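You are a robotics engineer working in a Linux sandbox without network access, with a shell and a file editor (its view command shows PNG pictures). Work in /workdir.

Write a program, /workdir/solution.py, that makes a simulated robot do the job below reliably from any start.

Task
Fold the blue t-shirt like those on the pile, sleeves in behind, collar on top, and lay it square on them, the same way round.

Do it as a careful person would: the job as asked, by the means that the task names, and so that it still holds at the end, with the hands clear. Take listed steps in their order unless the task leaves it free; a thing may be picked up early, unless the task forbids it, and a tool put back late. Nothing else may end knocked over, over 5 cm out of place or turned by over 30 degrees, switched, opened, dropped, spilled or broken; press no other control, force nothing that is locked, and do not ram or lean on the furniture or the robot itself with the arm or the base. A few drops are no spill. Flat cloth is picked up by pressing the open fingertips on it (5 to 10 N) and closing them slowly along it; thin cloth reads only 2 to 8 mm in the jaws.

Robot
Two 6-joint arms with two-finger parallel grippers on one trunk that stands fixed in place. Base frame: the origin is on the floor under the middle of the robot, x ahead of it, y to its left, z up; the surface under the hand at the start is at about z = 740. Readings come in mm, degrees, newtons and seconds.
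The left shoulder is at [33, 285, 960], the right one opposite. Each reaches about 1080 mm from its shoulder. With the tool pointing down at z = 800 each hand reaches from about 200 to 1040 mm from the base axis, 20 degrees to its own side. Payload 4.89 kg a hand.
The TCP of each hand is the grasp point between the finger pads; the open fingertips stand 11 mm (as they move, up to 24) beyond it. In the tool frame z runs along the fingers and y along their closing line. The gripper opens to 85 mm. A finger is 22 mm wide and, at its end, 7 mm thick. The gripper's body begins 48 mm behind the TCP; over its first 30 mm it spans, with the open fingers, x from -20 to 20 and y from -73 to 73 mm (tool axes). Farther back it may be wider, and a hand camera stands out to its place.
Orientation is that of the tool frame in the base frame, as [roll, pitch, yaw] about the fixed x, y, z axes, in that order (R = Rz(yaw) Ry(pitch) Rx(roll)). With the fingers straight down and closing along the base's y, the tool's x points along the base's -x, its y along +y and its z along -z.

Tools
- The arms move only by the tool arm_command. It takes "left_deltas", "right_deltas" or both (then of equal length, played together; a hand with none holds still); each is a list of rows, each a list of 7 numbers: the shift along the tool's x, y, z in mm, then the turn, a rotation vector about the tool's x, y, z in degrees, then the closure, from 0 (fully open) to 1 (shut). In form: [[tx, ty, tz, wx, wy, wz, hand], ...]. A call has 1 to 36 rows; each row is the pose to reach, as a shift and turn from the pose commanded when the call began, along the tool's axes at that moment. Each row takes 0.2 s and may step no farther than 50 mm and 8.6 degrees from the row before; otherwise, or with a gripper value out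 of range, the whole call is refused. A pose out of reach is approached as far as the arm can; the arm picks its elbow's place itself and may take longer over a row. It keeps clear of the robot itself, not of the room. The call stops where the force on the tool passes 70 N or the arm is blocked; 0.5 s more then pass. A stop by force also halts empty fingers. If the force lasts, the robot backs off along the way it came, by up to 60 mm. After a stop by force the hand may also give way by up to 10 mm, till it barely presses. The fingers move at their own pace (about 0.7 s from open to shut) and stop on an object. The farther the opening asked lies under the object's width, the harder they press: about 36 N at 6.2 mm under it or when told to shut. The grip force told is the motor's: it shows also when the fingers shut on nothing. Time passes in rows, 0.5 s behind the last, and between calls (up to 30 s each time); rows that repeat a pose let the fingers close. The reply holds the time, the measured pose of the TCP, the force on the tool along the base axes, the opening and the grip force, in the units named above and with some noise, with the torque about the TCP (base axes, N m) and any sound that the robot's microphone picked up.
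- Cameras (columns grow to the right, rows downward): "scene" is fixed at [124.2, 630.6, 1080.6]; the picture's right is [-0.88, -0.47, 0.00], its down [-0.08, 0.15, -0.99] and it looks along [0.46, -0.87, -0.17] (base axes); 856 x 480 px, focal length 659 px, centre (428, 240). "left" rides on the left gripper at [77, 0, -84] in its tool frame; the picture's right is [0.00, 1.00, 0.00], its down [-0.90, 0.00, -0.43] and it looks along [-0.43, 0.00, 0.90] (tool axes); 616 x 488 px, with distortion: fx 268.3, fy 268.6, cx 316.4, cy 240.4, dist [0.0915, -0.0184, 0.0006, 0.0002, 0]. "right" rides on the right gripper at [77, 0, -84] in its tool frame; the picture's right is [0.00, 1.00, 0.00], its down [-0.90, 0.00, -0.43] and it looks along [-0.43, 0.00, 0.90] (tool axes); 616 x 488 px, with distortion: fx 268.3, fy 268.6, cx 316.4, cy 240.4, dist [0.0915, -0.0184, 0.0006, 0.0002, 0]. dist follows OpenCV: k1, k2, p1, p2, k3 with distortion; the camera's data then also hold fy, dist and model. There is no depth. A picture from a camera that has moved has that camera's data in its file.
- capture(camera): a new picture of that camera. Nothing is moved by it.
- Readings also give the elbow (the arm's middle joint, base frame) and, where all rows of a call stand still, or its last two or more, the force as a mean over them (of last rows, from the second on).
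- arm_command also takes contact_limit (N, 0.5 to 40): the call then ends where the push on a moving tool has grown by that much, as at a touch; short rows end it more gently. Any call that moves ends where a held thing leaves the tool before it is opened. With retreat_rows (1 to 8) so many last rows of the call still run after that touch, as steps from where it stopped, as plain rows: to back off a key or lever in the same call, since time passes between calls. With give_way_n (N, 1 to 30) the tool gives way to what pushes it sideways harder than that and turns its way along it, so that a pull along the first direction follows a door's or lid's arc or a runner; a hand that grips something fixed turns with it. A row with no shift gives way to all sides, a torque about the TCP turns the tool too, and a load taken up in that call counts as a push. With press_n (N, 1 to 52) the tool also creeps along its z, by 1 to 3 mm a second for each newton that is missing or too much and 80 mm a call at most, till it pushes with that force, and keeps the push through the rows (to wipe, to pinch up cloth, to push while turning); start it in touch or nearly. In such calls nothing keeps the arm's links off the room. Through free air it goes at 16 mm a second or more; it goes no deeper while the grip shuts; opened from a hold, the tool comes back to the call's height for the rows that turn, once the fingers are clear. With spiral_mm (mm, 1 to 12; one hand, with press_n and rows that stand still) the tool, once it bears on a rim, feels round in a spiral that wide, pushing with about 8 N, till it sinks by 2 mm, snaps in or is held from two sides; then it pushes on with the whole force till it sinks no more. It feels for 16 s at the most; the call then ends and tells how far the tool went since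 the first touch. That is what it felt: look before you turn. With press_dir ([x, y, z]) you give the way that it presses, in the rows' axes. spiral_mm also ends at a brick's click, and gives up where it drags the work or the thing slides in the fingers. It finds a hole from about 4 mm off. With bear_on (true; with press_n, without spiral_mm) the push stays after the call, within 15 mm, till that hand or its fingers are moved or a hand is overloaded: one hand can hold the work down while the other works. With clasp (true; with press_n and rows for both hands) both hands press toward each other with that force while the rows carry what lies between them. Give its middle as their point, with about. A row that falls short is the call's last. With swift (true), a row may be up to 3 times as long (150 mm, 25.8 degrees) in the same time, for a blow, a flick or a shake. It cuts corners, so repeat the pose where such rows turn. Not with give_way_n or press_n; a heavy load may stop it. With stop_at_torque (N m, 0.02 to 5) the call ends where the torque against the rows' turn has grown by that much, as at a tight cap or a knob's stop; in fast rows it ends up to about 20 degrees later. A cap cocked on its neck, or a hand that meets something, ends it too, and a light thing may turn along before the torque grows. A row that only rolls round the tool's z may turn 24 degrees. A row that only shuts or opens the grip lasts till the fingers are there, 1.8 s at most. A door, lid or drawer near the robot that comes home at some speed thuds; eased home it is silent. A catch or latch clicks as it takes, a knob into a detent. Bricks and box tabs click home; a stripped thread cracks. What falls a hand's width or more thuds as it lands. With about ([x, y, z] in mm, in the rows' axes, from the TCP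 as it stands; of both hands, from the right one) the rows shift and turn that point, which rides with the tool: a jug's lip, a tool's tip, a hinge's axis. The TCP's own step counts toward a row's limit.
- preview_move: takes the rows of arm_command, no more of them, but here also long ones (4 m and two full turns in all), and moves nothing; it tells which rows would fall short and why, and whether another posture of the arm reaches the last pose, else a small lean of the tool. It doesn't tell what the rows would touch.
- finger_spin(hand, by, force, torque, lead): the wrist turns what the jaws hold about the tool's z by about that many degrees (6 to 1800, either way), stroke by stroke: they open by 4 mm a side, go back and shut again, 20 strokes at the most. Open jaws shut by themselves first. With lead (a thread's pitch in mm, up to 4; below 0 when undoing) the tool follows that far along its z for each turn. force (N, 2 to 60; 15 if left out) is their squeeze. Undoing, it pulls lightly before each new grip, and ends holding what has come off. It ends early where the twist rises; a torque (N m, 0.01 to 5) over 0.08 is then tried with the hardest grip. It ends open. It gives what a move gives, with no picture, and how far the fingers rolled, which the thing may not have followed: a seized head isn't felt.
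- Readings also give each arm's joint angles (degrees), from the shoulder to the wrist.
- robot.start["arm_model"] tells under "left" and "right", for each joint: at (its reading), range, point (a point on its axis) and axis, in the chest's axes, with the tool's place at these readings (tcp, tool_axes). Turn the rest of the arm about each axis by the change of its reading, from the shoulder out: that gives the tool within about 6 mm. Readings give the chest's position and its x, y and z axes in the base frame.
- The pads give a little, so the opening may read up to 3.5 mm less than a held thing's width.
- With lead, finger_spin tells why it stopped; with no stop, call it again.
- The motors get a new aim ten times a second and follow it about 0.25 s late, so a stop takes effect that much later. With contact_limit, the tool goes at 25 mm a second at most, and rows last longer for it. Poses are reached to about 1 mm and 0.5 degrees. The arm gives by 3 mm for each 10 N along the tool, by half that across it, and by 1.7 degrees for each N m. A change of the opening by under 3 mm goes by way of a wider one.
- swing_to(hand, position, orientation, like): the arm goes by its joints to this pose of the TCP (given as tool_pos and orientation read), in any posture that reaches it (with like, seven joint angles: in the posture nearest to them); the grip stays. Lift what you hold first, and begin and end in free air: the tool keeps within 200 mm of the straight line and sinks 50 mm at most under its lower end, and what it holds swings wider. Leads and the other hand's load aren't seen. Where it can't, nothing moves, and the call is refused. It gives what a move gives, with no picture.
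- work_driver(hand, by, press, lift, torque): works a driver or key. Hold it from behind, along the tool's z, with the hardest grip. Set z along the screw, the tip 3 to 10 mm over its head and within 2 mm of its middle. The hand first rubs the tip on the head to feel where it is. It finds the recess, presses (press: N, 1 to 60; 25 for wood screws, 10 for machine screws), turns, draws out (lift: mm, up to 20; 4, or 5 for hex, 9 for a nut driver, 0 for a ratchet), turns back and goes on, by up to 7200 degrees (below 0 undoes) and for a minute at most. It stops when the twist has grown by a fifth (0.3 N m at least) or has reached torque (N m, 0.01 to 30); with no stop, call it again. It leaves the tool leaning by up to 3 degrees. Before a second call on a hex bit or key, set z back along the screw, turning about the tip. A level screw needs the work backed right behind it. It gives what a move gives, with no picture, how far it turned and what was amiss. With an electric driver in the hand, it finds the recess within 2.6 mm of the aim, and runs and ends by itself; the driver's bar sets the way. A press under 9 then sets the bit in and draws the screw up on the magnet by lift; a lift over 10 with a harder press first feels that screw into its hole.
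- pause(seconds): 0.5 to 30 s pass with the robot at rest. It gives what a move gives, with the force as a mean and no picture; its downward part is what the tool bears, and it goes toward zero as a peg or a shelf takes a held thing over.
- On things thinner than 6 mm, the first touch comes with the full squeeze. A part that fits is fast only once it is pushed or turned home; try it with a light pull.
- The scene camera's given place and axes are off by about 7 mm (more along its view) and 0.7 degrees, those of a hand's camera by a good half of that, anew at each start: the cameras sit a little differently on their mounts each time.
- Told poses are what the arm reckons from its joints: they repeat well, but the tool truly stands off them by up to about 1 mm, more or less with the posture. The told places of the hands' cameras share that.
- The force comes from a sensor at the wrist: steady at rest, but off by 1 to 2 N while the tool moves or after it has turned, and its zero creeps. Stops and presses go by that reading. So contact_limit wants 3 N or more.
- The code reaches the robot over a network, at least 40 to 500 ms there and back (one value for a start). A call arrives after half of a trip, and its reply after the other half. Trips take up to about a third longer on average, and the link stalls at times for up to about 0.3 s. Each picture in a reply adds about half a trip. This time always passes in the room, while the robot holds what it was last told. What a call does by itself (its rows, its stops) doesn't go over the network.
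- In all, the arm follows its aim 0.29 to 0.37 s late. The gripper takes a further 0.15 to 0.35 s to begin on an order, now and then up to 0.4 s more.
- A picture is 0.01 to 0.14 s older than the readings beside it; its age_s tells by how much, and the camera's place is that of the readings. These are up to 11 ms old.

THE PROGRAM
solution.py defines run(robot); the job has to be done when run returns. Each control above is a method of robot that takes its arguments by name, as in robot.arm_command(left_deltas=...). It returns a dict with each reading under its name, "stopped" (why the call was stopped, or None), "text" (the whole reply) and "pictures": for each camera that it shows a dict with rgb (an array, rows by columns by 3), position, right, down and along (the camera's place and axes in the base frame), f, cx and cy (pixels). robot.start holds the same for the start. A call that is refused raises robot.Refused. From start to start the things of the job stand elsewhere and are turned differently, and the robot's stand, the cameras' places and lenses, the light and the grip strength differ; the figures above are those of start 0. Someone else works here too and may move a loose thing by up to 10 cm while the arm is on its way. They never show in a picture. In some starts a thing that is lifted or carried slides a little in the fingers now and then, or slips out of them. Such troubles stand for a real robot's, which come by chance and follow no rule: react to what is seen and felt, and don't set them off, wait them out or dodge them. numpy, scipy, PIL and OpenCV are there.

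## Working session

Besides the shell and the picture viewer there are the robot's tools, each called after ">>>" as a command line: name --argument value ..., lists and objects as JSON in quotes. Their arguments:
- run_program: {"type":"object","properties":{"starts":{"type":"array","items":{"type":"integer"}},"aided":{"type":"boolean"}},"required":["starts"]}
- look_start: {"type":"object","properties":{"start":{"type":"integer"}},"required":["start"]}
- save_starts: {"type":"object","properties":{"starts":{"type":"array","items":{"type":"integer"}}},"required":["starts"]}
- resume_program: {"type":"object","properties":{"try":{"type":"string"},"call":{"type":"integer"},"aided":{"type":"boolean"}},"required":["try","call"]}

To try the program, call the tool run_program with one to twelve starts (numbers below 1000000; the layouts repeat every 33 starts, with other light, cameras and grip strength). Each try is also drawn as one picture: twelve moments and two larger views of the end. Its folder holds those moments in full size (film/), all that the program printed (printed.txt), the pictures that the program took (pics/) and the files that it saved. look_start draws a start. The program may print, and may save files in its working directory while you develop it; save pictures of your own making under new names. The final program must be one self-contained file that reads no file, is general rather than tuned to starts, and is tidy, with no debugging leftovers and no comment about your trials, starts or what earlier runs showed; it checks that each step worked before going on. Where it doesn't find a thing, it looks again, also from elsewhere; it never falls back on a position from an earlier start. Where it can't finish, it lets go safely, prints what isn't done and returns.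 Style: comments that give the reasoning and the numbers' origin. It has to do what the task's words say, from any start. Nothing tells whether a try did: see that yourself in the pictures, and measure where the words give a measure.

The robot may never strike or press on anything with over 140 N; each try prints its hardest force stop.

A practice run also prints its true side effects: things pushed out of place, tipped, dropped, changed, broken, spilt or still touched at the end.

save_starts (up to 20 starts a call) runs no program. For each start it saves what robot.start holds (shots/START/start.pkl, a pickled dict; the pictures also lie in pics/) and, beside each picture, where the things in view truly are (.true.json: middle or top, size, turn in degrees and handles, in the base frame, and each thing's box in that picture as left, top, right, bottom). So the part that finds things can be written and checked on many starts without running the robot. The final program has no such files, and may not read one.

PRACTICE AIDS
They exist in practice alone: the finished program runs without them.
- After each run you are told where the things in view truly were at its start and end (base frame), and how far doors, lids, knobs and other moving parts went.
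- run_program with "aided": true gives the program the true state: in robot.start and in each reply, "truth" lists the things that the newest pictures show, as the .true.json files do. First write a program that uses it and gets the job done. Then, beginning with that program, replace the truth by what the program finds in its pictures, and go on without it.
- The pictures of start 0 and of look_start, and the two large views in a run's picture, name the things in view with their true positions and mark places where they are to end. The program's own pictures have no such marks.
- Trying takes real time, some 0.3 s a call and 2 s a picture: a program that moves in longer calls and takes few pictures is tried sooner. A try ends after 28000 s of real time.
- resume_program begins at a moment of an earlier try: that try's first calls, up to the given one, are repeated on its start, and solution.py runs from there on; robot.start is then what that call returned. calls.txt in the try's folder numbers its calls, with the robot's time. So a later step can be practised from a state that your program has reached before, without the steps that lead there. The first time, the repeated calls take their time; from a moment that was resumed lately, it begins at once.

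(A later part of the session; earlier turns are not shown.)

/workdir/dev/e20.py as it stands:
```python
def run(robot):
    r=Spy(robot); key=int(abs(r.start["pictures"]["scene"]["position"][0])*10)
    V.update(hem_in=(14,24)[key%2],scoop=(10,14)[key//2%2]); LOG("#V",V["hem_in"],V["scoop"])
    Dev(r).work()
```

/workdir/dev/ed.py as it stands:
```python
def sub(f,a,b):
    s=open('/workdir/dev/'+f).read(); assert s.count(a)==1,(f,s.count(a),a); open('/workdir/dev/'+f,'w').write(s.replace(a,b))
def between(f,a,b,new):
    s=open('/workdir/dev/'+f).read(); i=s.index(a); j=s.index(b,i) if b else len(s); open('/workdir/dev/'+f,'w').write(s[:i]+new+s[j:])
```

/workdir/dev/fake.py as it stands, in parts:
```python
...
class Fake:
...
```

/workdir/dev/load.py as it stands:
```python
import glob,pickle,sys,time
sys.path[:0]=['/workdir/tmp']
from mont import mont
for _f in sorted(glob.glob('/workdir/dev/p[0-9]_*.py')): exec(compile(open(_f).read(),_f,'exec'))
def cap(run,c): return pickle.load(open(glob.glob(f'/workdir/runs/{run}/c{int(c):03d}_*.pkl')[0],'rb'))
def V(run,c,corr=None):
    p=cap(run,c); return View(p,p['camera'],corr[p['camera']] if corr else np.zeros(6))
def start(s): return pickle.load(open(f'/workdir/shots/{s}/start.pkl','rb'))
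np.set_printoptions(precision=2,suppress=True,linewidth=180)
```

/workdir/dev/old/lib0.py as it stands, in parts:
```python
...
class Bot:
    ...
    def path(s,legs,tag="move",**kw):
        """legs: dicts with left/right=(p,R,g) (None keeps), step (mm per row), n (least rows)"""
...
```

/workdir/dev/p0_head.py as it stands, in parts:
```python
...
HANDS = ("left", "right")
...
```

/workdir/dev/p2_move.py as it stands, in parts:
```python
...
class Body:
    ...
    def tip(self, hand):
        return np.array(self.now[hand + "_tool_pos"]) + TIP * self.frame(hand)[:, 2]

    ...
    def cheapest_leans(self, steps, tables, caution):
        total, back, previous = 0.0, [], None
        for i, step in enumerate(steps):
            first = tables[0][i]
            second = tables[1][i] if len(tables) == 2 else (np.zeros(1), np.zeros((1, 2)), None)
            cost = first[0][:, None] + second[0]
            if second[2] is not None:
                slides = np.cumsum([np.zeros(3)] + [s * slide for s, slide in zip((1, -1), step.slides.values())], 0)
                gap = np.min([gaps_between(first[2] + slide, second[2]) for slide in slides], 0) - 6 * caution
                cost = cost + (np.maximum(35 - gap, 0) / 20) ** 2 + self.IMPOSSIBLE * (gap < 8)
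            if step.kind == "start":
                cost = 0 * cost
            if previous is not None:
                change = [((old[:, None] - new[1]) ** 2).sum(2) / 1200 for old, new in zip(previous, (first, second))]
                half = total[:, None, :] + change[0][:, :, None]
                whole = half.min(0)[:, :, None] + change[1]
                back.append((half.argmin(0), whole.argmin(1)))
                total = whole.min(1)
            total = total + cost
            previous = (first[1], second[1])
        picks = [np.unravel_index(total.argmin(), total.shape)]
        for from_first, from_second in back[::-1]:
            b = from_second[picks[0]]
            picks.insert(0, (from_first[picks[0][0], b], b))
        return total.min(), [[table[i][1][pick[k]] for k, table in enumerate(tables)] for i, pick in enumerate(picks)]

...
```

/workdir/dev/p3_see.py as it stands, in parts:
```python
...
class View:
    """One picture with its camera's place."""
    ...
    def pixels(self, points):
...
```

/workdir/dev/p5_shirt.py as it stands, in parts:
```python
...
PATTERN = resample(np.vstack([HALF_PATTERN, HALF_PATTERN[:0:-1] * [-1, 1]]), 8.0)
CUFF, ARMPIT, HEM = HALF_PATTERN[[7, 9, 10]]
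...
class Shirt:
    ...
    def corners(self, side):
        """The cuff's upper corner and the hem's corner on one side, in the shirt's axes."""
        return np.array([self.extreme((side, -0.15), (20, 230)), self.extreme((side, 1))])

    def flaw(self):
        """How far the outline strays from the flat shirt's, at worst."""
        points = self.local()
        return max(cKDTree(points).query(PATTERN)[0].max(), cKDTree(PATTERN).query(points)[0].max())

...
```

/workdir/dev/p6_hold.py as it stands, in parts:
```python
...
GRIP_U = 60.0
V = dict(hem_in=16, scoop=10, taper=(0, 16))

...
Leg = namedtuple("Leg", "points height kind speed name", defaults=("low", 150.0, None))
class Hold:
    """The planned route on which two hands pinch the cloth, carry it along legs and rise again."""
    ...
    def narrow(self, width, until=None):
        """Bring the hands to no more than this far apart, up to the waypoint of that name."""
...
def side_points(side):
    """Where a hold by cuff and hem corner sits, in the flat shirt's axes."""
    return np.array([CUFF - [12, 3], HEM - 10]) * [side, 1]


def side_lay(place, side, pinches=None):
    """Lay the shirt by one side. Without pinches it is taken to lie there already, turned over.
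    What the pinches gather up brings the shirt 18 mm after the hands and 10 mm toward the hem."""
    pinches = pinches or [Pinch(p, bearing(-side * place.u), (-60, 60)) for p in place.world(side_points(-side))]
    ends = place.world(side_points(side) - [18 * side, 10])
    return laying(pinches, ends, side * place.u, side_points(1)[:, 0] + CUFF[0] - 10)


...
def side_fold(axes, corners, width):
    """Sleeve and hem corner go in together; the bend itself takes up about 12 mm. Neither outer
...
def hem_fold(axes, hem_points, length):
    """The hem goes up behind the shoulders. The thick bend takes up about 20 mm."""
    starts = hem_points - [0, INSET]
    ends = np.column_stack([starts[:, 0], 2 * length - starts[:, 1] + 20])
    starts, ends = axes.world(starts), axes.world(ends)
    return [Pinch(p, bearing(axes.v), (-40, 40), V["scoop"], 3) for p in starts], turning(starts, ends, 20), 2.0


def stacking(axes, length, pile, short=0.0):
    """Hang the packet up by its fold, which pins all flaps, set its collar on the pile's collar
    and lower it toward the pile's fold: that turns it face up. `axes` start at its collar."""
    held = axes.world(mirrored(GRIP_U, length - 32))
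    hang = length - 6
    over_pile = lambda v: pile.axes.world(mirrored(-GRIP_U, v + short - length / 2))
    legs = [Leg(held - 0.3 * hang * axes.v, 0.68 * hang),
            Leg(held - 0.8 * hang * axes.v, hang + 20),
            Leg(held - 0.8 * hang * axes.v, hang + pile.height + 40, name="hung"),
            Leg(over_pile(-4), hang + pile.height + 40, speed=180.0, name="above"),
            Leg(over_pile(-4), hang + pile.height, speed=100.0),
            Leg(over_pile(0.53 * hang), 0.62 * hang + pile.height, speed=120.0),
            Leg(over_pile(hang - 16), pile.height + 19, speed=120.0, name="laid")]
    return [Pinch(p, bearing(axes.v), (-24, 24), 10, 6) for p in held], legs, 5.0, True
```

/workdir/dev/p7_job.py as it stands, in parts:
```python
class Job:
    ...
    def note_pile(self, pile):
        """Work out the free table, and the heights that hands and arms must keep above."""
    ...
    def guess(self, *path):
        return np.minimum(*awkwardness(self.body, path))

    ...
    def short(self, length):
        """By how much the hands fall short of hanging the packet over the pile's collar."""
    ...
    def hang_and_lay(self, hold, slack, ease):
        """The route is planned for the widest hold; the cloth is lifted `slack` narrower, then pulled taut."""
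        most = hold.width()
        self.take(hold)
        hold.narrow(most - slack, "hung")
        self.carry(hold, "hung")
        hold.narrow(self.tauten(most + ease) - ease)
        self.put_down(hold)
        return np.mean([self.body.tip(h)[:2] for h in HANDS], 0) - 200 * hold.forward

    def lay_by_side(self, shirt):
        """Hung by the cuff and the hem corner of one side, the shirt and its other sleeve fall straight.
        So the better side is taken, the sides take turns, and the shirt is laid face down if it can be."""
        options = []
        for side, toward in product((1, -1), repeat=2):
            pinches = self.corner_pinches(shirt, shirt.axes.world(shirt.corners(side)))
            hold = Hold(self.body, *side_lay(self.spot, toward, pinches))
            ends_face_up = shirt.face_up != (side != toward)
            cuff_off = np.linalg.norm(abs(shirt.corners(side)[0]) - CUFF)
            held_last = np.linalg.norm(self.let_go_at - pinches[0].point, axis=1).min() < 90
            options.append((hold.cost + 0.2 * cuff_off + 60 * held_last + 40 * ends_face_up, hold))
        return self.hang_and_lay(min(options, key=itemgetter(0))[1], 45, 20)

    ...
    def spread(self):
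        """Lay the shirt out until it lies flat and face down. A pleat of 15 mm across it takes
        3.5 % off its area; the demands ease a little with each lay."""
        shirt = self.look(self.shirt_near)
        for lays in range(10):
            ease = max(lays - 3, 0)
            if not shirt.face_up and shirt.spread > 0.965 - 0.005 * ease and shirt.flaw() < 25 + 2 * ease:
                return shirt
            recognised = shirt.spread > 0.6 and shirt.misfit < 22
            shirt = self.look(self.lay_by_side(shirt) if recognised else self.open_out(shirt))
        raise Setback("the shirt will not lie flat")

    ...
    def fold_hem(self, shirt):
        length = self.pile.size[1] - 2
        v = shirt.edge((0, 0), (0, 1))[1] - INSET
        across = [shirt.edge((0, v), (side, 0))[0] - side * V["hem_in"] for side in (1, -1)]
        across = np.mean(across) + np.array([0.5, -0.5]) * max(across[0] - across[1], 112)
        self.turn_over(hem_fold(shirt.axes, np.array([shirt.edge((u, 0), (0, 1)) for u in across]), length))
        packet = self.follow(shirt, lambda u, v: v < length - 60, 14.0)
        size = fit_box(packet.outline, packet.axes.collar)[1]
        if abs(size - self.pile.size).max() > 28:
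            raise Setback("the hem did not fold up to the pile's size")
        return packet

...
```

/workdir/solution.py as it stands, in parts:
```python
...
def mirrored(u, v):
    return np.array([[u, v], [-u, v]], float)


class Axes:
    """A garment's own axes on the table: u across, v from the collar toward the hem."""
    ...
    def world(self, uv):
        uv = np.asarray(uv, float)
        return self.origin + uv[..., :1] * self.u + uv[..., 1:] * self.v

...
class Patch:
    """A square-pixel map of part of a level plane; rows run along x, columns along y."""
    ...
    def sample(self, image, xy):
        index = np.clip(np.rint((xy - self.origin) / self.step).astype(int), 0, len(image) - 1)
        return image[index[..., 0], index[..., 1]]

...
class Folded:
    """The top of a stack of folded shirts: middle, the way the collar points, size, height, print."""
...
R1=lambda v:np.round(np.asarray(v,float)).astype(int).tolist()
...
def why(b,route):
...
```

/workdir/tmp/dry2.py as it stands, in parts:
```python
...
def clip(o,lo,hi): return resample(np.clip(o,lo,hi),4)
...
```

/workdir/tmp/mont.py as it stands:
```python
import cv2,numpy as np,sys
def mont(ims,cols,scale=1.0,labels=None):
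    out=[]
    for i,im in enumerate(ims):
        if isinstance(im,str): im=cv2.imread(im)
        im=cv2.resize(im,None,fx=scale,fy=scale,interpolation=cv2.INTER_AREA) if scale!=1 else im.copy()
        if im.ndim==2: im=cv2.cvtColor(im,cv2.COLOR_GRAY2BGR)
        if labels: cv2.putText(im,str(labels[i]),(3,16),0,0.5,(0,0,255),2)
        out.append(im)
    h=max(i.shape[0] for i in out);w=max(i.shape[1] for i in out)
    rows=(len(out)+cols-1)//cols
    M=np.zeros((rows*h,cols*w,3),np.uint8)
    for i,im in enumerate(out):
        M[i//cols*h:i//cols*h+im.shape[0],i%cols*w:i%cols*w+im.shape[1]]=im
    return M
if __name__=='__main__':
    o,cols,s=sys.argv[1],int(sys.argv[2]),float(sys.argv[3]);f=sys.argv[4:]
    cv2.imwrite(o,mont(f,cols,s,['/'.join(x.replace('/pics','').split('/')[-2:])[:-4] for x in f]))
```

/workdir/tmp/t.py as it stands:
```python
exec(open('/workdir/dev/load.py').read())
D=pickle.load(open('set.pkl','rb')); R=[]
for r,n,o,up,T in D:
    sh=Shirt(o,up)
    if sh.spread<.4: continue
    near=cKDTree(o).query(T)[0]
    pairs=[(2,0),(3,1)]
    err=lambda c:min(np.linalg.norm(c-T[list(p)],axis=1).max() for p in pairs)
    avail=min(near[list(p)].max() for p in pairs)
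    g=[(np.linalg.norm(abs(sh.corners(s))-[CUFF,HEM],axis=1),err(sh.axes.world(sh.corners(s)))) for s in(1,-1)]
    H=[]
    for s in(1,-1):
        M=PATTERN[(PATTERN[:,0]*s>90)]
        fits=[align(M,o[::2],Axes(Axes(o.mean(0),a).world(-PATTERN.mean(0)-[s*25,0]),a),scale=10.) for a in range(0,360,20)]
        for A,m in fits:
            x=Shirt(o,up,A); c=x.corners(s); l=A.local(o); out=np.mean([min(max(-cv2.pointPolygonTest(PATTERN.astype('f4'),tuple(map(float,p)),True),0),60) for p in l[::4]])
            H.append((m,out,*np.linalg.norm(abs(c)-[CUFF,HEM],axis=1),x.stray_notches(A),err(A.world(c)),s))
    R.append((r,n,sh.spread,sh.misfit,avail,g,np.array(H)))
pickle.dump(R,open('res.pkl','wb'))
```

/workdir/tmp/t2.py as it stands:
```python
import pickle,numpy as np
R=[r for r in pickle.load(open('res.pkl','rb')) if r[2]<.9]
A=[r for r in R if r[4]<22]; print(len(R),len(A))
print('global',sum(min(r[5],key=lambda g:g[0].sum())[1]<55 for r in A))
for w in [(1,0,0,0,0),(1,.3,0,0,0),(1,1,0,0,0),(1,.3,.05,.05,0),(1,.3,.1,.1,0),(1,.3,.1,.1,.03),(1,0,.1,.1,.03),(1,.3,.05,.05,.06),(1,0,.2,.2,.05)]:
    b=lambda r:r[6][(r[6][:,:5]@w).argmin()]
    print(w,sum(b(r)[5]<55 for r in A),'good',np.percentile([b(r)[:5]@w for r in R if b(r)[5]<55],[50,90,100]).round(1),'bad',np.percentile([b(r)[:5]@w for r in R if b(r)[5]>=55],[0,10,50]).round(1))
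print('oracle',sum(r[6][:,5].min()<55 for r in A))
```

```bash
cd /workdir/tmp; sed -i 's/pairs=\[(2,0),(3,1)\]/pairs=[(2,1),(3,0)]/' t.py; python t.py; python t2.py; python - <<'E'
import pickle,numpy as np
for r in pickle.load(open('res.pkl','rb')):
    g=min(r[5],key=lambda g:g[0].sum()); w=(1,.3,.1,.1,.03); b=r[6][(r[6][:,:5]@w).argmin()]
    if g[1]>=55 or b[5]>=55 or g[0].sum()>70: print(r[0],r[1],'sp %.2f mis %.0f avail %.0f'%r[2:5],g[0].round(),round(g[1]),'| half',b.round())
E
```

```text
79 78
global 70
(1, 0, 0, 0, 0) 57 good [11.7 13.2 17.8] bad [ 6.3  8.4 12.6]
(1, 0.3, 0, 0, 0) 59 good [12.5 14.4 19. ] bad [ 7.1 10.4 14. ]
(1, 1, 0, 0, 0) 67 good [14.5 16.6 21.1] bad [ 9.  13.6 17.3]
(1, 0.3, 0.05, 0.05, 0) 61 good [14.8 17.1 23.8] bad [ 8.6 11.1 17. ]
(1, 0.3, 0.1, 0.1, 0) 60 good [17.2 19.4 28.2] bad [10.1 12.1 18.6]
(1, 0.3, 0.1, 0.1, 0.03) 69 good [18.3 21.9 30. ] bad [11.7 16.5 25.1]
(1, 0, 0.1, 0.1, 0.03) 65 good [17.5 20.2 29.3] bad [10.8 14.  23.8]
(1, 0.3, 0.05, 0.05, 0.06) 70 good [17.1 21.2 27.4] bad [11.6 15.3 24.7]
(1, 0, 0.2, 0.2, 0.05) 68 good [22.5 28.6 39.8] bad [14.9 17.9 28.9]
oracle 76
023_start100 38 sp 0.78 mis 21 avail 13 [50. 28.] 32 | half [14.  5.  8. 38. 56. 35. -1.]
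023_start103 35 sp 0.82 mis 18 avail 16 [50. 44.] 28 | half [12.  3. 30. 21. 40. 46.  1.]
023_start106 35 sp 0.81 mis 19 avail 7 [37. 41.] 41 | half [11.  3.  7. 33. 38. 41. -1.]
023_start111 36 sp 0.80 mis 21 avail 10 [57. 47.] 29 | half [11.  3.  7. 39. 37. 31. -1.]
023_start113 37 sp 0.81 mis 19 avail 3 [47. 41.] 33 | half [11.  1. 31. 34. 28.  6.  1.]
023_start113 51 sp 0.95 mis 8 avail 7 [66. 11.] 37 | half [ 9.  2. 52.  6. 19. 37. -1.]
023_start114 30 sp 0.78 mis 21 avail 3 [44. 38.] 32 | half [13.  3.  8. 39. 48. 32. -1.]
023_start114 45 sp 0.80 mis 19 avail 6 [53. 18.] 31 | half [13.  5. 17. 48. 53. 33. -1.]
023_start116 39 sp 0.74 mis 24 avail 17 [68. 47.] 31 | half [12.  2. 16. 30. 31. 31. -1.]
023_start121 36 sp 0.79 mis 21 avail 7 [32. 54.] 12 | half [11.  1. 33. 29. 24. 12.  1.]
023_start123 39 sp 0.79 mis 21 avail 10 [39. 38.] 36 | half [13.  2. 11. 46. 43. 36. -1.]
023_start129 35 sp 0.80 mis 19 avail 17 [39. 39.] 35 | half [13.  3. 21. 41. 40. 35. -1.]
023_start99 35 sp 0.82 mis 17 avail 15 [47. 37.] 33 | half [ 9.  2. 30. 13. 33. 41.  1.]
024_start132 36 sp 0.81 mis 19 avail 4 [45. 47.] 55 | half [12.  2. 16. 28. 42. 55. -1.]
024_start133 51 sp 0.77 mis 22 avail 5 [60. 64.] 8 | half [17.  2. 19. 48. 53. 64.  1.]
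024_start136 36 sp 0.82 mis 18 avail 23 [41. 52.] 52 | half [11.  2. 36. 19. 33. 33.  1.]
024_start140 51 sp 0.87 mis 15 avail 2 [22. 33.] 23 | half [ 12.   5.   4.  31. 123. 306.   1.]
024_start148 36 sp 0.77 mis 22 avail 5 [46. 26.] 33 | half [12.  4. 14. 39. 82. 35. -1.]
024_start152 36 sp 0.84 mis 16 avail 18 [42. 41.] 40 | half [12.  3. 32. 19. 34. 35.  1.]
024_start159 36 sp 0.78 mis 21 avail 12 [43. 30.] 30 | half [13.  2. 17. 35. 41. 30. -1.]
024_start159 54 sp 0.77 mis 22 avail 14 [48. 27.] 24 | half [16.  1. 21. 28. 54. 24. -1.]
025_start170 36 sp 0.81 mis 19 avail 2 [48. 36.] 28 | half [12.  3. 22. 35. 31. 28. -1.]
025_start172 39 sp 0.84 mis 17 avail 3 [27. 62.] 10 | half [ 8.  4. 28. 16. 27. 13.  1.]
025_start174 36 sp 0.80 mis 20 avail 2 [56. 47.] 25 | half [13.  4. 17. 25. 37. 28. -1.]
025_start176 39 sp 0.75 mis 23 avail 5 [57. 42.] 36 | half [17.  1. 30. 26. 39. 36. -1.]
025_start184 36 sp 0.79 mis 20 avail 3 [44. 42.] 34 | half [12.  3. 15. 41. 41. 34. -1.]
025_start184 51 sp 0.75 mis 22 avail 3 [50. 28.] 56 | half [14.  2. 14. 26. 53. 17.  1.]
025_start186 36 sp 0.85 mis 16 avail 7 [47. 36.] 37 | half [10.  3. 20. 16. 29. 37. -1.]
025_start188 36 sp 0.83 mis 17 avail 9 [49. 35.] 13 | half [11.  3. 12. 26. 44. 38. -1.]
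025_start191 38 sp 0.79 mis 20 avail 11 [34. 51.] 30 | half [12.  3.  6. 33. 40. 30. -1.]
025_start197 36 sp 0.81 mis 19 avail 1 [53. 37.] 28 | half [14.  5. 12. 29. 49. 31. -1.]
026_start198 37 sp 0.84 mis 17 avail 8 [44. 37.] 29 | half [12.  2. 22. 19. 26. 29. -1.]
026_start199 37 sp 0.79 mis 19 avail 3 [46. 25.] 33 | half [11.  4. 15. 34. 41. 33. -1.]
026_start201 37 sp 0.77 mis 21 avail 2 [48. 35.] 39 | half [13.  4. 11. 36. 39. 39. -1.]
026_start201 65 sp 0.44 mis 35 avail 3 [ 90. 101.] 227 | half [15.  2. 44. 23. 80. 12.  1.]
026_start201 82 sp 0.65 mis 23 avail 11 [ 36. 116.] 60 | half [ 6.  3. 13. 17. 50. 60. -1.]
026_start202 37 sp 0.79 mis 20 avail 3 [51. 29.] 34 | half [12.  3. 22. 21. 42. 34. -1.]
026_start202 52 sp 0.74 mis 24 avail 4 [52. 59.] 34 | half [15.  2. 26. 43. 66. 47.  1.]
026_start204 54 sp 0.91 mis 14 avail 4 [41. 30.] 43 | half [10.  4. 47. 22. 36. 43.  1.]
026_start205 40 sp 0.82 mis 18 avail 15 [50. 34.] 32 | half [13.  4. 18. 29. 37. 37. -1.]
026_start205 57 sp 0.73 mis 22 avail 3 [20. 76.] 13 | half [17.  2. 14. 51. 74. 56.  1.]
026_start206 37 sp 0.76 mis 21 avail 4 [48. 36.] 32 | half [15.  1. 32. 13. 27. 32. -1.]
026_start206 52 sp 0.73 mis 25 avail 11 [19. 62.] 13 | half [15.  0. 27.  8. 39. 13. -1.]
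026_start207 37 sp 0.78 mis 21 avail 15 [48. 25.] 26 | half [12.  4.  9. 33. 37. 29. -1.]
026_start207 51 sp 0.74 mis 23 avail 5 [43. 83.] 50 | half [19.  2. 23. 65. 60. 50.  1.]
026_start212 37 sp 0.84 mis 16 avail 1 [48. 26.] 32 | half [11.  3. 22. 23. 29. 36. -1.]
026_start216 37 sp 0.81 mis 19 avail 2 [48. 45.] 34 | half [15.  3. 22. 42. 44. 31. -1.]
026_start226 115 sp 0.79 mis 21 avail 5 [33. 66.] 6 | half [ 3.  1. 10.  4. 14. 10. -1.]
026_start226 157 sp 0.42 mis 37 avail 9 [129. 105.] 142 | half [ 15.   1.  46.  32.  48. 249.   1.]
026_start226 171 sp 0.49 mis 31 avail 2 [ 79. 168.] 111 | half [ 13.   4.  42.  24. 158. 389.   1.]
026_start230 106 sp 0.73 mis 24 avail 3 [45. 96.] 9 | half [ 3.  2.  6.  4. 17. 13. -1.]
026_start230 120 sp 0.51 mis 26 avail 2 [89. 73.] 141 | half [ 15.  10.  95.  13. 145. 397.  -1.]
026_start230 136 sp 0.48 mis 34 avail 5 [94. 91.] 269 | half [ 13.   8.  69.  43. 150. 286.   1.]
```

```bash
cd /workdir/runs; grep -B5 "#! a move fell short (out" 026_start230/log.txt | cut -c1-520; grep -E "^#(top|hung|above|laid)" 026_start{199,206,202,212}/log.txt | tr '\n' ' '; grep -A14 "^#shirt 115" 026_start226/log.txt | cut -c1-200 | tail -11; cat ../tmp/caps.py
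```

```text
151 arm_c 20  t=352.9 w=2872 |L p 485 -235 858 f -0.4 -0.8 0.8 g 44.4 |R p 951 -136 852 f -2.0 1.9 3.2 g 43.9 left hand out of reach, approached as far as the arm can: row 20 (row 20: the arm would meet the other arm; short by 9.0 mm and 3.0 degrees)
152 pause 0 {'seconds': 0.5} t=354.1 w=2874 |L p 485 -235 858 f -0.4 -0.8 0.7 g 44.4 |R p 951 -136 852 f -1.6 1.9 2.6 g 43.9
153 arm_c 5  t=355.1 w=2875 |L p 484 -236 846 f -0.2 -0.8 1.6 g 44.4 |R p 951 -136 845 f -0.5 1.9 3.6 g 43.9 right hand out of reach, approached as far as the arm can: row 1 (row 1: the arm would meet the other arm; short by 4.0 mm and 0.0 degrees)
154 arm_c 4  t=356.2 w=2876 |L p 484 -237 824 f -0.3 -1.2 1.1 g 44.4 |R p 952 -136 838 f -1.4 1.7 2.4 g 43.9 right hand out of reach, approached as far as the arm can: row 1 (row 1: the arm would meet the other arm; short by 18.0 mm and 2.0 degrees)
155 arm_c 3  t=357.2 w=2877 |L p 482 -238 801 f -1.1 -1.0 0.6 g 44.4 |R p 952 -136 830 f -1.1 1.4 3.2 g 43.9 right hand out of reach, approached as far as the arm can: row 1 (row 1: the arm would meet the other arm; short by 31.0 mm and 3.0 degrees)
#! a move fell short (out of reach)
026_start199/log.txt:#top 94 026_start199/log.txt:#hung 112 026_start199/log.txt:#above 114 026_start199/log.txt:#laid 118 026_start206/log.txt:#top 166 026_start206/log.txt:#hung 182 026_start206/log.txt:#above 184 026_start206/log.txt:#laid 188 026_start202/log.txt:#top 141 026_start202/log.txt:#hung 158 026_start202/log.txt:#above 160 026_start202/log.txt:#laid 164 026_start212/log.txt:#top 94 026_start212/log.txt:#hung 111 026_start212/log.txt:#above 113 026_start212/log.txt:#laid 117 118 arm_c 5  t=257.9 w=1963 |L p 867 -25 766 f -0.7 0.8 3.1 g 44.5 |R p 794 -187 767 f -0.2 0.7 5.5 g 43.9
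119 arm_c 6 {'press_n': 7.3, 'press_dir': [0.003490651415223732, -0.0017453177327606494, 0.9999923845803571]} t=259.9 w=2015 |L p 867 -25 766 f -0.4 1.1 2.9 g 44.5 |R p 773 -181 770 f 3.3 0.4 6.3 g 2.
120 arm_c 6 {'press_n': 8.3, 'press_dir': [0.14090123193758264, -1.1796119636642288e-16, 0.9900236577165573]} t=261.9 w=2058 |L p 851 -39 767 f 0.2 2.6 6.8 g 2.0 |R p 773 -181 770 f 2.8 0.2 6.4 g 2.0
#width [2.0, 2.0]
121 arm_c 16  t=265.8 w=2135 |L p 496 134 1182 f -21.1 -31.4 13.2 g 2.7 |R p 376 -80 1256 f 20.7 33.6 -12.8 g 1.7
122 arm_c 10 {'contact_limit': 3} t=267.0 w=2151 |L p 492 129 1185 f -11.9 -19.7 6.7 g 2.0 |R p 377 -76 1254 f 11.9 19.2 -7.1 g 1.7 stopped in row 3 (left hand): the force on the tool changed by as mu
#taut 254 242 True
123 arm_c 19  t=271.7 w=2222 |L p 878 -92 770 f -7.2 -21.2 0.3 g 2.0 |R p 824 -328 778 f 6.0 19.8 0.9 g 1.7
124 arm_c 3  t=273.7 w=2254 |L p 896 -91 769 f -0.3 -1.0 0.2 g 29.6 |R p 837 -344 775 f -0.6 -0.3 0.6 g 30.3
125 arm_c 4  t=275.3 w=2272 |L p 894 -115 840 f -0.1 -1.1 -0.1 g 29.6 |R p 851 -336 842 f -0.4 -0.5 0.1 g 30.3
126 arm_c 17  t=279.5 w=2314 |L p 711 25 1183 f 0.3 -1.4 -0.1 g 29.6 |R p 745 -244 1192 f 0.5 4.8 -2.5 g 30.3
"""caps.py out cols scale run [calls...] raw captures"""
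import sys,glob,pickle; sys.path[:0]=['/workdir/tmp']
from mont import *
fs=sorted(glob.glob(f'/workdir/runs/{sys.argv[4]}/c[0-9]*.pkl'))
if sys.argv[5:]: fs=[f for f in fs if int(f.split('/')[-1][1:4]) in map(int,sys.argv[5:])]
ims=[pickle.load(open(f,'rb'))['rgb'][...,::-1].copy() for f in fs]
ims=[cv2.resize(i,(616,345),interpolation=cv2.INTER_AREA) if i.shape[1]>700 else i for i in ims]
cv2.imwrite(sys.argv[1],mont(ims,int(sys.argv[2]),float(sys.argv[3]),[f.split('/')[-1][:-4] for f in fs]))
```

```bash
cd /workdir/tmp; cat > hang.py <<'E'
"""hang.py tags px cols runs: hand pictures at the logged moments"""
exec(open('/workdir/dev/load.py').read())
import re
ims=[];L=[]; px=int(sys.argv[2])
for r in sys.argv[4:]:
    t=open(f'/workdir/runs/{r}/log.txt').read()
    for tag in sys.argv[1].split(','):
        n=int(re.findall(r'#%s (\d+)'%tag.rstrip('S'),t)[-1])
        for c in ((1,2) if tag[-1]!='S' else (3 if tag in('topS','aboveS') else 1,)):
            p=cap(r,n+c); im=p['rgb']
            if p['camera']=='scene':
                v=View(p,'scene'); m=np.mean([p['read'][h+'_tool_pos'] for h in HANDS],0)-[0,0,100*(tag!='laidS')]; u,w=v.pixels(m); h=int(170*659/np.linalg.norm(v.position-m)); im=cv2.getRectSubPix(im,(2*h,2*h),(float(u),float(w)))
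            else: im=im[40:400,136:496]
            im=cv2.resize(im,(px,px),interpolation=cv2.INTER_AREA); ims.append((255*(im[...,::-1]/255.)**.7).astype('u1')); L.append(r[9:]+tag)
cv2.imwrite('a.png',mont(ims,int(sys.argv[3]),1,L))
E
rm -f a.png; python hang.py top,topS,above,aboveS 270 6 026_start{199,206,202,212}
```

```text
(no output)
```

View /workdir/tmp/a.png

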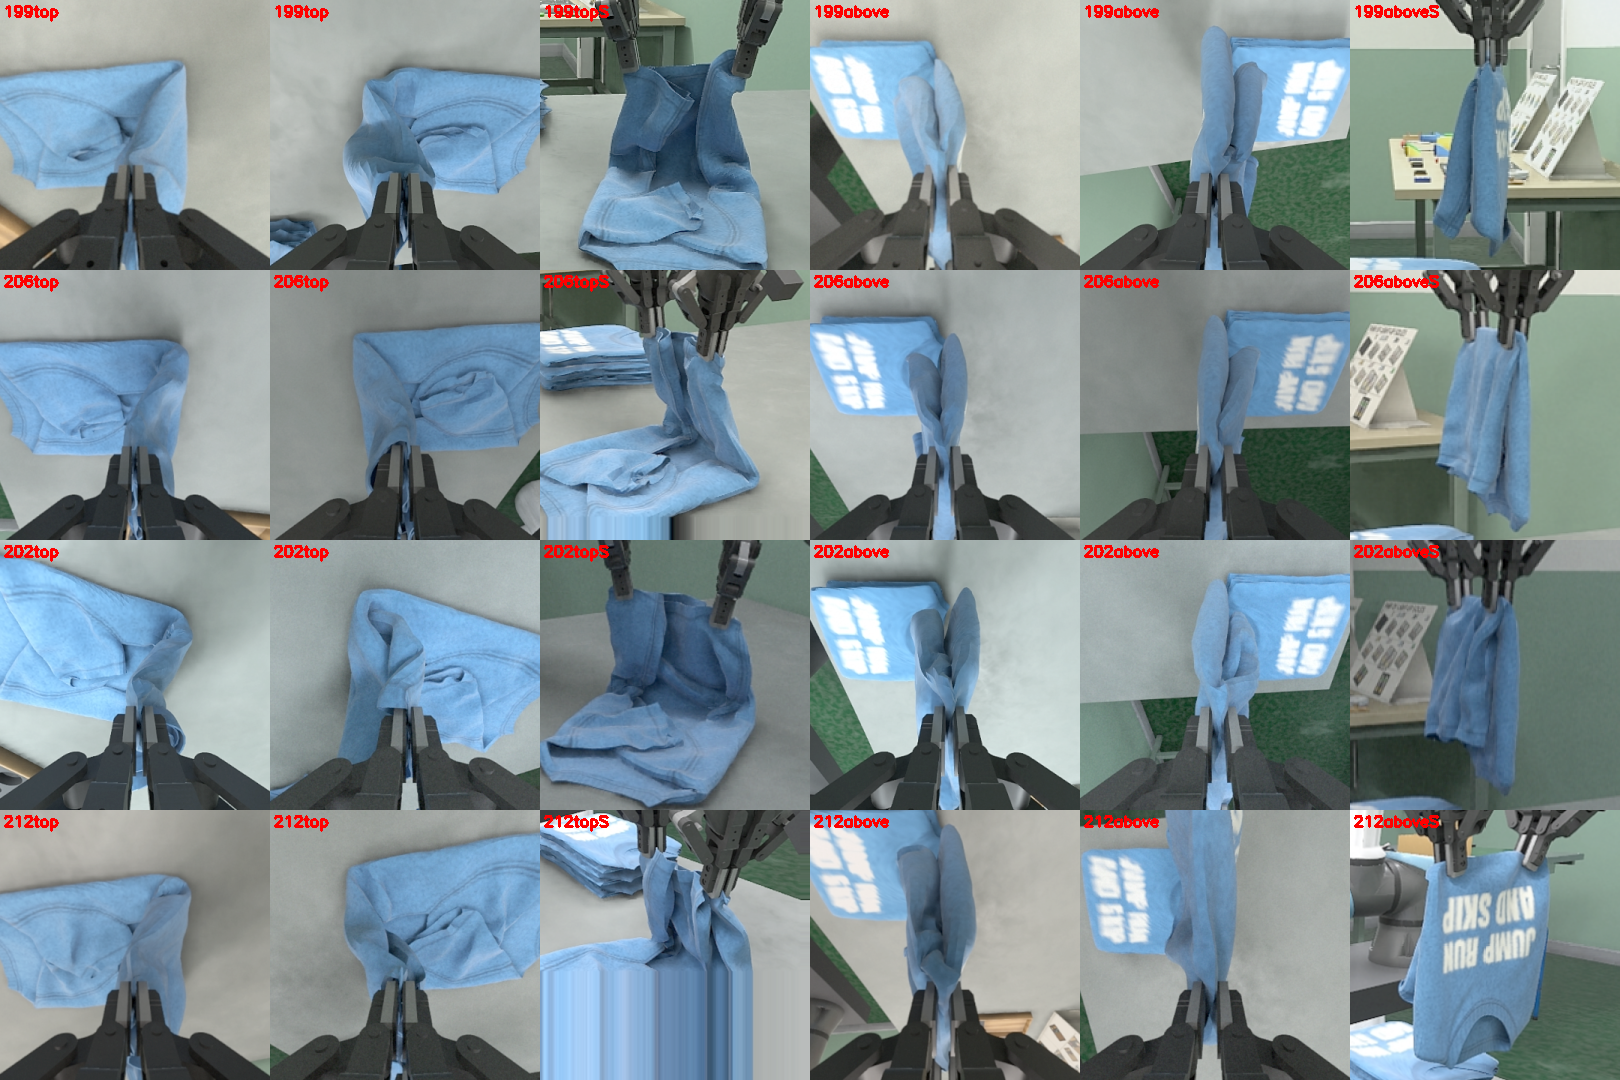

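```bash
cd /workdir/dev; python - <<'E'
from ed import *
sub('p6_hold.py','V = dict(hem_in=16, scoop=10, taper=(0, 16))','V = dict(hem_in=20, scoop=10, taper=(1, 17), bulge=8)')
sub('p6_hold.py','''            Leg(over_pile(0.53 * hang), 0.62 * hang + pile.height, speed=120.0),
''','''            Leg(over_pile(18), hang - 12 + pile.height, speed=100.0),
            Leg(over_pile(58 + V["bulge"]), hang - 58 + pile.height, speed=120.0),
            Leg(over_pile(hang - 70 + V["bulge"]), 70 + pile.height, speed=120.0),
''')
sub('p2_move.py','cost = cost + (np.maximum(35 - gap, 0) / 20) ** 2 + self.IMPOSSIBLE * (gap < 8)','cost = (cost + (np.maximum(35 - gap, 0) / 20) ** 2 + (np.clip(16 - gap, 0, 20) / 3) ** 2\n                        + self.IMPOSSIBLE * (gap < 8))')
sub('p7_job.py','''        hold.narrow(most - slack, "hung")
''','''        hold.narrow(min(most - slack, np.linalg.norm(self.body.tip("left") - self.body.tip("right"))), "hung")
''')
sub('p7_job.py','''            cuff_off = np.linalg.norm(abs(shirt.corners(side)[0]) - CUFF)
            held_last = np.linalg.norm(self.let_go_at - pinches[0].point, axis=1).min() < 90
            options.append((hold.cost + 0.2 * cuff_off + 60 * held_last + 40 * ends_face_up, hold))
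''','''            held_last = shirt.spread > 0.87 and np.linalg.norm(self.let_go_at - pinches[0].point, axis=1).min() < 90
            options.append((hold.cost + 2 * max(shirt.disorder(side) - 70, 0) + 80 * held_last + 40 * ends_face_up, hold))
''')
sub('p5_shirt.py','''    def flaw(self):''','''    def disorder(self, side):
        """How far the two corners of a side lie from where a flat shirt has them, in sum."""
        return np.linalg.norm(abs(self.corners(side)) - [CUFF, HEM], axis=1).sum()

    def flaw(self):''')
sub('p7_job.py','recognised = shirt.spread > 0.6 and shirt.misfit < 22','recognised = shirt.spread > 0.55 and min(shirt.disorder(1), shirt.disorder(-1)) < 155')
sub('p7_job.py','length = self.pile.size[1] - 2','length = self.pile.size[1] - 6')
E
sh mk.sh e20.py; cd ../tmp; python - <<'E'
import pickle,numpy as np
R=pickle.load(open('res.pkl','rb'))
print(' '.join('%.2f:%.0f%s/%.0f%s'%(r[2],*[x for g in sorted(r[5],key=lambda g:g[0].sum()) for x in(g[0].sum(),'+-'[int(g[1]>55)])]) for r in sorted(R,key=lambda r:r[2]) if .55<r[2]<.93))
E
cat > t.py <<'E'
import sys,os; sys.path[:0]=['/workdir','/workdir/dev','/workdir/tmp']
import solution as S,fake,numpy as np,pickle
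from solution import *
n=int(sys.argv[1]); rng=np.random.default_rng(0)
M=pickle.load(open(f'/workdir/tmp/maps/{n}.pkl','rb')); j=Job(fake.Fake(n,vars(S)))
j.map=Patch(M['c'],800,4.); j.top=M['top']; p=Folded.__new__(Folded); vars(p).update(M['pile']); p.axes=Axes(*p.axes); j.note_pile(p)
w,L=p.size; sh=j.short(L); out=[]
for collar in range(0,360,15):
    cells=j.map.xy[::2,::2][j.room[::2,::2]>110]; A=Axes(Axes(cells[:,None],collar).world(-PATTERN.mean(0)),collar)
    room=j.map.sample(j.room,A.world(PATTERN[::2])).min(-1)
    g=sum(j.guess((A.world(side_points(s)),0)) for s in(1,-1))+j.guess(*[(A.world(mirrored(60,v)),0) for v in(430,60)])
    k=(g+(np.maximum(15-room,0)/5)**2).argmin(); P=Axes(A.origin[k,0],collar)
    if g[k]>60 or room[k]<-30: continue
    steps=[side_fold(P,np.array([CUFF,HEM])*[s,1],w) for s in(1,-1)]+[hem_fold(P,mirrored(60,432),L),stacking(P,L,p,sh)[:3]]+[side_lay(P,s) for s in(1,-1)]
    print(n,collar,R1(P.origin),'room',round(room[k]),'g',round(g[k]),[round(Hold(j.body,*s,from_here=False).cost) for s in steps])
E
export OMP_NUM_THREADS=1; echo 2 29 15 31 10 22| xargs -n1 -P2 python t.py | sort -n -s
```

```text
0.59:52+/328- 0.62:58+/256- 0.64:70+/305- 0.65:152-/168- 0.69:35+/331- 0.70:33+/72+ 0.72:20+/84+ 0.73:81+/181- 0.73:141+/198- 0.73:95+/151- 0.74:111+/176+ 0.74:126+/168+ 0.74:115+/188+ 0.75:78-/81+ 0.75:99+/106+ 0.75:35+/61+ 0.76:38+/272- 0.76:37+/43+ 0.76:83+/136+ 0.77:72+/146+ 0.77:124+/169- 0.77:83+/130- 0.77:75+/85+ 0.78:73+/168- 0.78:78+/124+ 0.78:73+/114+ 0.78:82+/131+ 0.78:68+/156+ 0.79:99+/194- 0.79:10+/59+ 0.79:87+/91+ 0.79:80+/132- 0.79:77+/108+ 0.79:86+/112+ 0.79:85+/127+ 0.79:72+/135+ 0.80:104+/151+ 0.80:61+/119- 0.80:77+/136- 0.80:71+/117+ 0.80:70+/124+ 0.80:102+/109+ 0.81:91-/98+ 0.81:90+/102+ 0.81:89+/91+ 0.81:83+/114+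 0.81:58+/131+ 0.81:59+/99+ 0.81:78+/125+ 0.81:61+/114+ 0.81:93+/97+ 0.82:94+/97+ 0.82:84+/109- 0.82:93+/96+ 0.82:63+/104+ 0.82:68+/101+ 0.82:84+/89+ 0.83:83+/90+ 0.84:83+/93+ 0.84:81+/93+ 0.84:89+/93+ 0.84:74+/101+ 0.84:59+/98+ 0.85:83+/87+ 0.85:26+/44+ 0.85:67+/77+ 0.85:49+/142+ 0.85:69+/103+ 0.85:57+/92+ 0.87:56+/89+ 0.87:39+/71+ 0.87:34+/107- 0.89:53+/74+ 0.90:34+/52+ 0.90:27+/40+ 0.91:30+/30+ 0.91:70+/84+ 0.91:41+/82+ 0.91:36+/67+ 0.91:69+/92+ 0.92:36+/119- 0.92:63+/76+ 0.92:14+/21+ 0.92:45+/50+ 0.92:28+/60+ 0.92:26+/35+
2 90 [905, 336] room -13 g 52 [2, 3601, 3142, 1118, 28340, 2372]
2 105 [825, 344] room 4 g 36 [1, 1276, 1080, 33, 25837, 1095]
2 270 [905, -331] room -13 g 52 [3624, 1, 2124, 2137, 2400, 28319]
2 330 [1101, 10] room 4 g 54 [1553, 2144, 49, 2535, 4523, 33813]
2 345 [1155, 78] room 4 g 57 [1091, 5257, 5756, 8547, 9808, 17935]
10 0 [1117, -91] room 9 g 22 [1104, 19, 2724, 3463, 2998, 17033]
10 15 [1093, -3] room 11 g 12 [24, 32, 31, 119, 2469, 6055]
10 30 [1023, 74] room 11 g 12 [8, 43, 14, 81, 4890, 3340]
10 45 [989, 135] room 4 g 29 [2, 1128, 18, 5265, 18649, 4271]
10 75 [932, 303] room -8 g 55 [3, 4959, 2133, 2144, 20726, 2779]
10 90 [891, 398] room 8 g 45 [2, 2837, 5518, 5699, 23851, 44]
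10 105 [803, 135] room 6 g 27 [1, 35, 1286, 2217, 11399, 15]
10 120 [727, 97] room 4 g 33 [0, 25, 4500, 25, 10043, 8]
10 135 [690, 87] room -9 g 58 [1, 1182, 7889, 1050, 18091, 24]
10 225 [658, -237] room -11 g 38 [2525, 10, 1135, 6, 2257, 25916]
10 240 [703, -255] room 4 g 12 [26, 1, 38, 8, 11, 14562]
10 255 [795, -301] room 9 g 13 [29, 1, 1052, 21, 13, 13894]
10 270 [891, -300] room 6 g 41 [3534, 3, 3130, 1076, 2163, 22808]
10 330 [1047, -216] room 4 g 47 [2813, 2, 3636, 6040, 3129, 17956]
10 345 [1125, -91] room 4 g 35 [1168, 14, 3583, 5487, 9367, 13019]
15 0 [1003, 64] room 12 g 3 [6, 17, 7, 7488, 1133, 18]
15 15 [1035, 88] room 13 g 6 [5, 1715, 14, 7555, 3822, 2753]
15 30 [1022, 117] room 16 g 13 [3, 1833, 19, 6434, 5370, 64]
15 45 [979, 186] room 8 g 32 [1, 3912, 26, 4274, 15263, 3206]
15 60 [910, 276] room 4 g 20 [0, 2377, 42, 146, 7215, 18]
15 75 [842, 274] room 16 g 6 [0, 31, 18, 116, 2866, 7]
15 90 [817, 297] room 12 g 7 [0, 18, 1779, 109, 3047, 7]
15 105 [777, 282] room 12 g 8 [0, 23, 57, 95, 11253, 9]
15 120 [717, 244] room 4 g 18 [1, 38, 2244, 87, 15736, 14]
15 135 [648, 218] room -8 g 27 [2, 1205, 3339, 82, 20317, 1065]
15 150 [589, 157] room -8 g 28 [1647, 2316, 5719, 79, 10242, 45]
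15 165 [576, 80] room 12 g 22 [1497, 43, 1076, 79, 67, 2172]
15 180 [568, 16] room 14 g 19 [25, 22, 22, 79, 52, 1106]
15 195 [568, 24] room 8 g 18 [1295, 6, 2747, 80, 17, 4964]
15 210 [597, -28] room 8 g 22 [45, 2, 5519, 2444, 12, 7949]
15 225 [656, -97] room -4 g 28 [37, 5, 7530, 102, 15, 11347]
15 240 [725, -148] room 11 g 23 [1695, 1, 3412, 97, 10, 13166]
15 255 [777, -178] room 12 g 12 [1762, 0, 42, 117, 8, 8811]
15 270 [817, -185] room 12 g 14 [41, 1, 24, 126, 11, 4942]
15 285 [834, -194] room 8 g 10 [1258, 0, 17, 122, 10, 6220]
15 300 [910, -156] room 8 g 35 [5075, 1, 12, 144, 2947, 19518]
15 315 [971, -105] room 8 g 20 [71, 2, 10, 4299, 65, 14606]
15 330 [1014, -36] room 12 g 12 [40, 4, 10, 7604, 41, 4814]
15 345 [1027, 32] room 16 g 7 [19, 8, 10, 17712, 31, 55]
22 0 [973, 267] room 9 g 11 [22, 7, 23, 13046, 12, 1666]
22 15 [949, 347] room 11 g 20 [13, 4, 2642, 15956, 9, 40]
22 30 [904, 399] room 9 g 20 [2, 2, 3058, 12431, 7, 8]
22 45 [877, 388] room 4 g 15 [5, 9, 2509, 7722, 20, 8]
22 60 [872, 439] room 11 g 35 [3, 27, 3383, 6947, 42, 7]
22 75 [852, 452] room 11 g 26 [0, 20, 2794, 4860, 1220, 5]
22 90 [763, 484] room 9 g 12 [0, 12, 44, 149, 3100, 4]
22 105 [675, 492] room 17 g 6 [0, 15, 23, 106, 11636, 6]
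22 120 [591, 455] room 9 g 8 [1, 23, 7, 86, 15290, 10]
22 135 [562, 444] room 4 g 57 [3, 4207, 9, 79, 34487, 3306]
22 180 [514, 259] room -9 g 44 [11, 1986, 4636, 73, 9046, 1056]
22 195 [522, 186] room 4 g 32 [19, 1732, 3983, 73, 1765, 27]
22 210 [535, 134] room 6 g 38 [3, 14, 6395, 75, 21, 24]
22 225 [538, 113] room 4 g 41 [1, 4, 8457, 1131, 8, 12]
22 240 [663, 6] room 9 g 44 [18, 0, 6488, 94, 3, 1283]
22 255 [659, 41] room 4 g 30 [8, 7, 4450, 91, 7, 27]
22 270 [739, 41] room -4 g 40 [1940, 4, 2075, 2369, 1051, 9432]
22 330 [936, 110] room 11 g 18 [50, 5, 5, 6426, 32, 13953]
22 345 [973, 186] room 14 g 11 [34, 15, 9, 23575, 22, 9220]
31 0 [1089, -90] room 8 g 13 [53, 24, 49, 21182, 1172, 7004]
31 15 [1074, -58] room 12 g 11 [25, 1101, 20, 17322, 4127, 48]
31 30 [1060, 10] room 4 g 19 [16, 62, 19, 13376, 14705, 57]
31 45 [1025, 79] room 4 g 56 [9, 4535, 22, 6480, 38891, 4059]
31 75 [880, 159] room 4 g 44 [1, 4185, 22, 1158, 17505, 2729]
31 90 [864, 159] room 6 g 47 [1, 3278, 32, 2175, 19260, 2719]
31 105 [824, 151] room 8 g 36 [1, 1970, 1301, 1134, 18759, 33]
31 150 [636, 10] room -8 g 52 [1648, 3056, 8629, 73, 13302, 27]
31 165 [622, -42] room 8 g 58 [15, 5950, 5303, 73, 14294, 56]
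31 180 [607, -66] room 4 g 29 [31, 52, 1262, 61, 6110, 80]
31 195 [622, -107] room 12 g 34 [79, 1239, 4587, 61, 8798, 3633]
31 255 [824, -292] room 8 g 30 [1874, 1, 4887, 103, 37, 22258]
31 270 [864, -332] room 12 g 19 [2415, 0, 3126, 104, 18, 14347]
31 285 [880, -340] room 8 g 17 [2477, 0, 45, 117, 12, 6305]
31 300 [956, -318] room 4 g 53 [3419, 1, 2328, 3147, 2405, 13996]
31 330 [1060, -183] room 8 g 46 [2277, 4, 3317, 13948, 4284, 19066]
31 345 [1066, -107] room 8 g 12 [1255, 7, 37, 18563, 3490, 5708]
```

```bash
cd /workdir/tmp; cat > why.py <<'E'
"""why.py n,x,y,collar,step ...: what makes a step infeasible"""
import sys,os; sys.path[:0]=['/workdir','/workdir/dev','/workdir/tmp']
import solution as S,fake,numpy as np,pickle
from solution import *
for arg in sys.argv[1:]:
    n,x,y,c,k=map(int,arg.split(',')); O=[]; S.LOG=lambda *a:O.append(' '.join(map(str,a[1:])).replace("'",'').replace(', ',','))
    M=pickle.load(open(f'/workdir/tmp/maps/{n}.pkl','rb')); j=Job(fake.Fake(n,vars(S)))
    j.map=Patch(M['c'],800,4.); j.top=M['top']; p=Folded.__new__(Folded); vars(p).update(M['pile']); p.axes=Axes(*p.axes); j.note_pile(p)
    w,L=p.size; P=Axes((x,y),c)
    steps=[side_fold(P,np.array([CUFF,HEM])*[s,1],w) for s in(1,-1)]+[hem_fold(P,mirrored(60,432),L),stacking(P,L,p,j.short(L))[:3]]+[side_lay(P,s) for s in(1,-1)]
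    h=Hold(j.body,*steps[k]); why(j.body,h.route); print(arg,round(h.cost),len(O)); [print('   ',o) for o in O[:2]]
E
python why.py 15,817,297,90,2 15,725,-148,240,2 31,864,-332,270,2 31,824,-292,255,2 22,522,186,195,2 22,535,134,210,2 10,795,-301,255,2 10,803,135,105,2 2,825,344,105,2 2,825,344,105,1 2,825,344,105,5 31,880,-340,285,0 15,777,-178,255,0 31,607,-66,180,2 31,607,-66,180,5
```

```text
15,817,297,90,2 23 0
15,725,-148,240,2 3316 2
    10 over pinch [(right,reach,11)] gap 61 [[1000,179,832,110,7,-49],[871,254,832,10,57,0]]
    11 down pinch [(right,reach,50),(right,room2,40)] gap 36 [[1000,179,751,110,7,-49],[871,254,748,10,33,-4]]
31,864,-332,270,2 29 0
31,824,-292,255,2 2227 1
    11 down pinch [(left,room3,49)] gap 8 [[889,126,751,125,19,-45],[977,103,750,25,40,8]]
22,522,186,195,2 3833 2
    10 over pinch [(right,reach,39)] gap 118 [[918,354,832,-75,-6,-18],[948,223,832,65,15,55]]
    11 down pinch [(right,reach,47),(right,room9,21)] gap 114 [[918,354,745,-75,-8,-10],[948,223,752,65,15,55]]
22,535,134,210,2 5926 2
    10 over pinch [(right,reach,91)] gap 107 [[874,399,832,-60,-9,-5],[937,280,832,-100,0,57]]
    11 down pinch [(right,reach,98)] gap 106 [[874,399,744,-60,-9,-5],[937,280,752,-100,0,57]]
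10,795,-301,255,2 32 0
10,803,135,105,2 1263 1
    12 down pinch [(left,reach,1),(left,room9,2)] gap 75 [[840,-291,751,-25,48,-11],[956,-260,744,155,4,9]]
2,825,344,105,2 39 0
2,825,344,105,1 53 2
    13 over pinch [(right,spin,1)] gap 284 [[1081,310,830,-27,29,-15],[1066,-42,830,-154,43,21]]
    14 down pinch [(right,spin,1)] gap 284 [[1081,310,746,-27,29,-15],[1066,-42,749,-154,43,21]]
2,825,344,105,5 1081 1
    25 None low [(right,reach,2)] gap 203 [[1090,309,818,-108,38,0],[1080,-14,818,-108,57,19]]
31,880,-340,285,0 2430 2
    9 over pinch [(right,reach,4)] gap 248 [[919,99,830,105,4,-15],[1085,-183,830,-123,30,47]]
    10 down pinch [(right,reach,15)] gap 222 [[919,99,742,105,2,-8],[1085,-183,749,-123,26,40]]
15,777,-178,255,0 1723 1
    11 down pinch [(right,reach,23),(right,room3,31)] gap 289 [[1028,200,746,-60,16,-28],[1033,-144,743,27,14,7]]
31,607,-66,180,2 1237 1
    11 down pinch [(left,reach,4),(left,room13,1)] gap 128 [[1028,8,751,130,23,-43],[1028,-140,750,50,18,37]]
31,607,-66,180,5 1064 0
```

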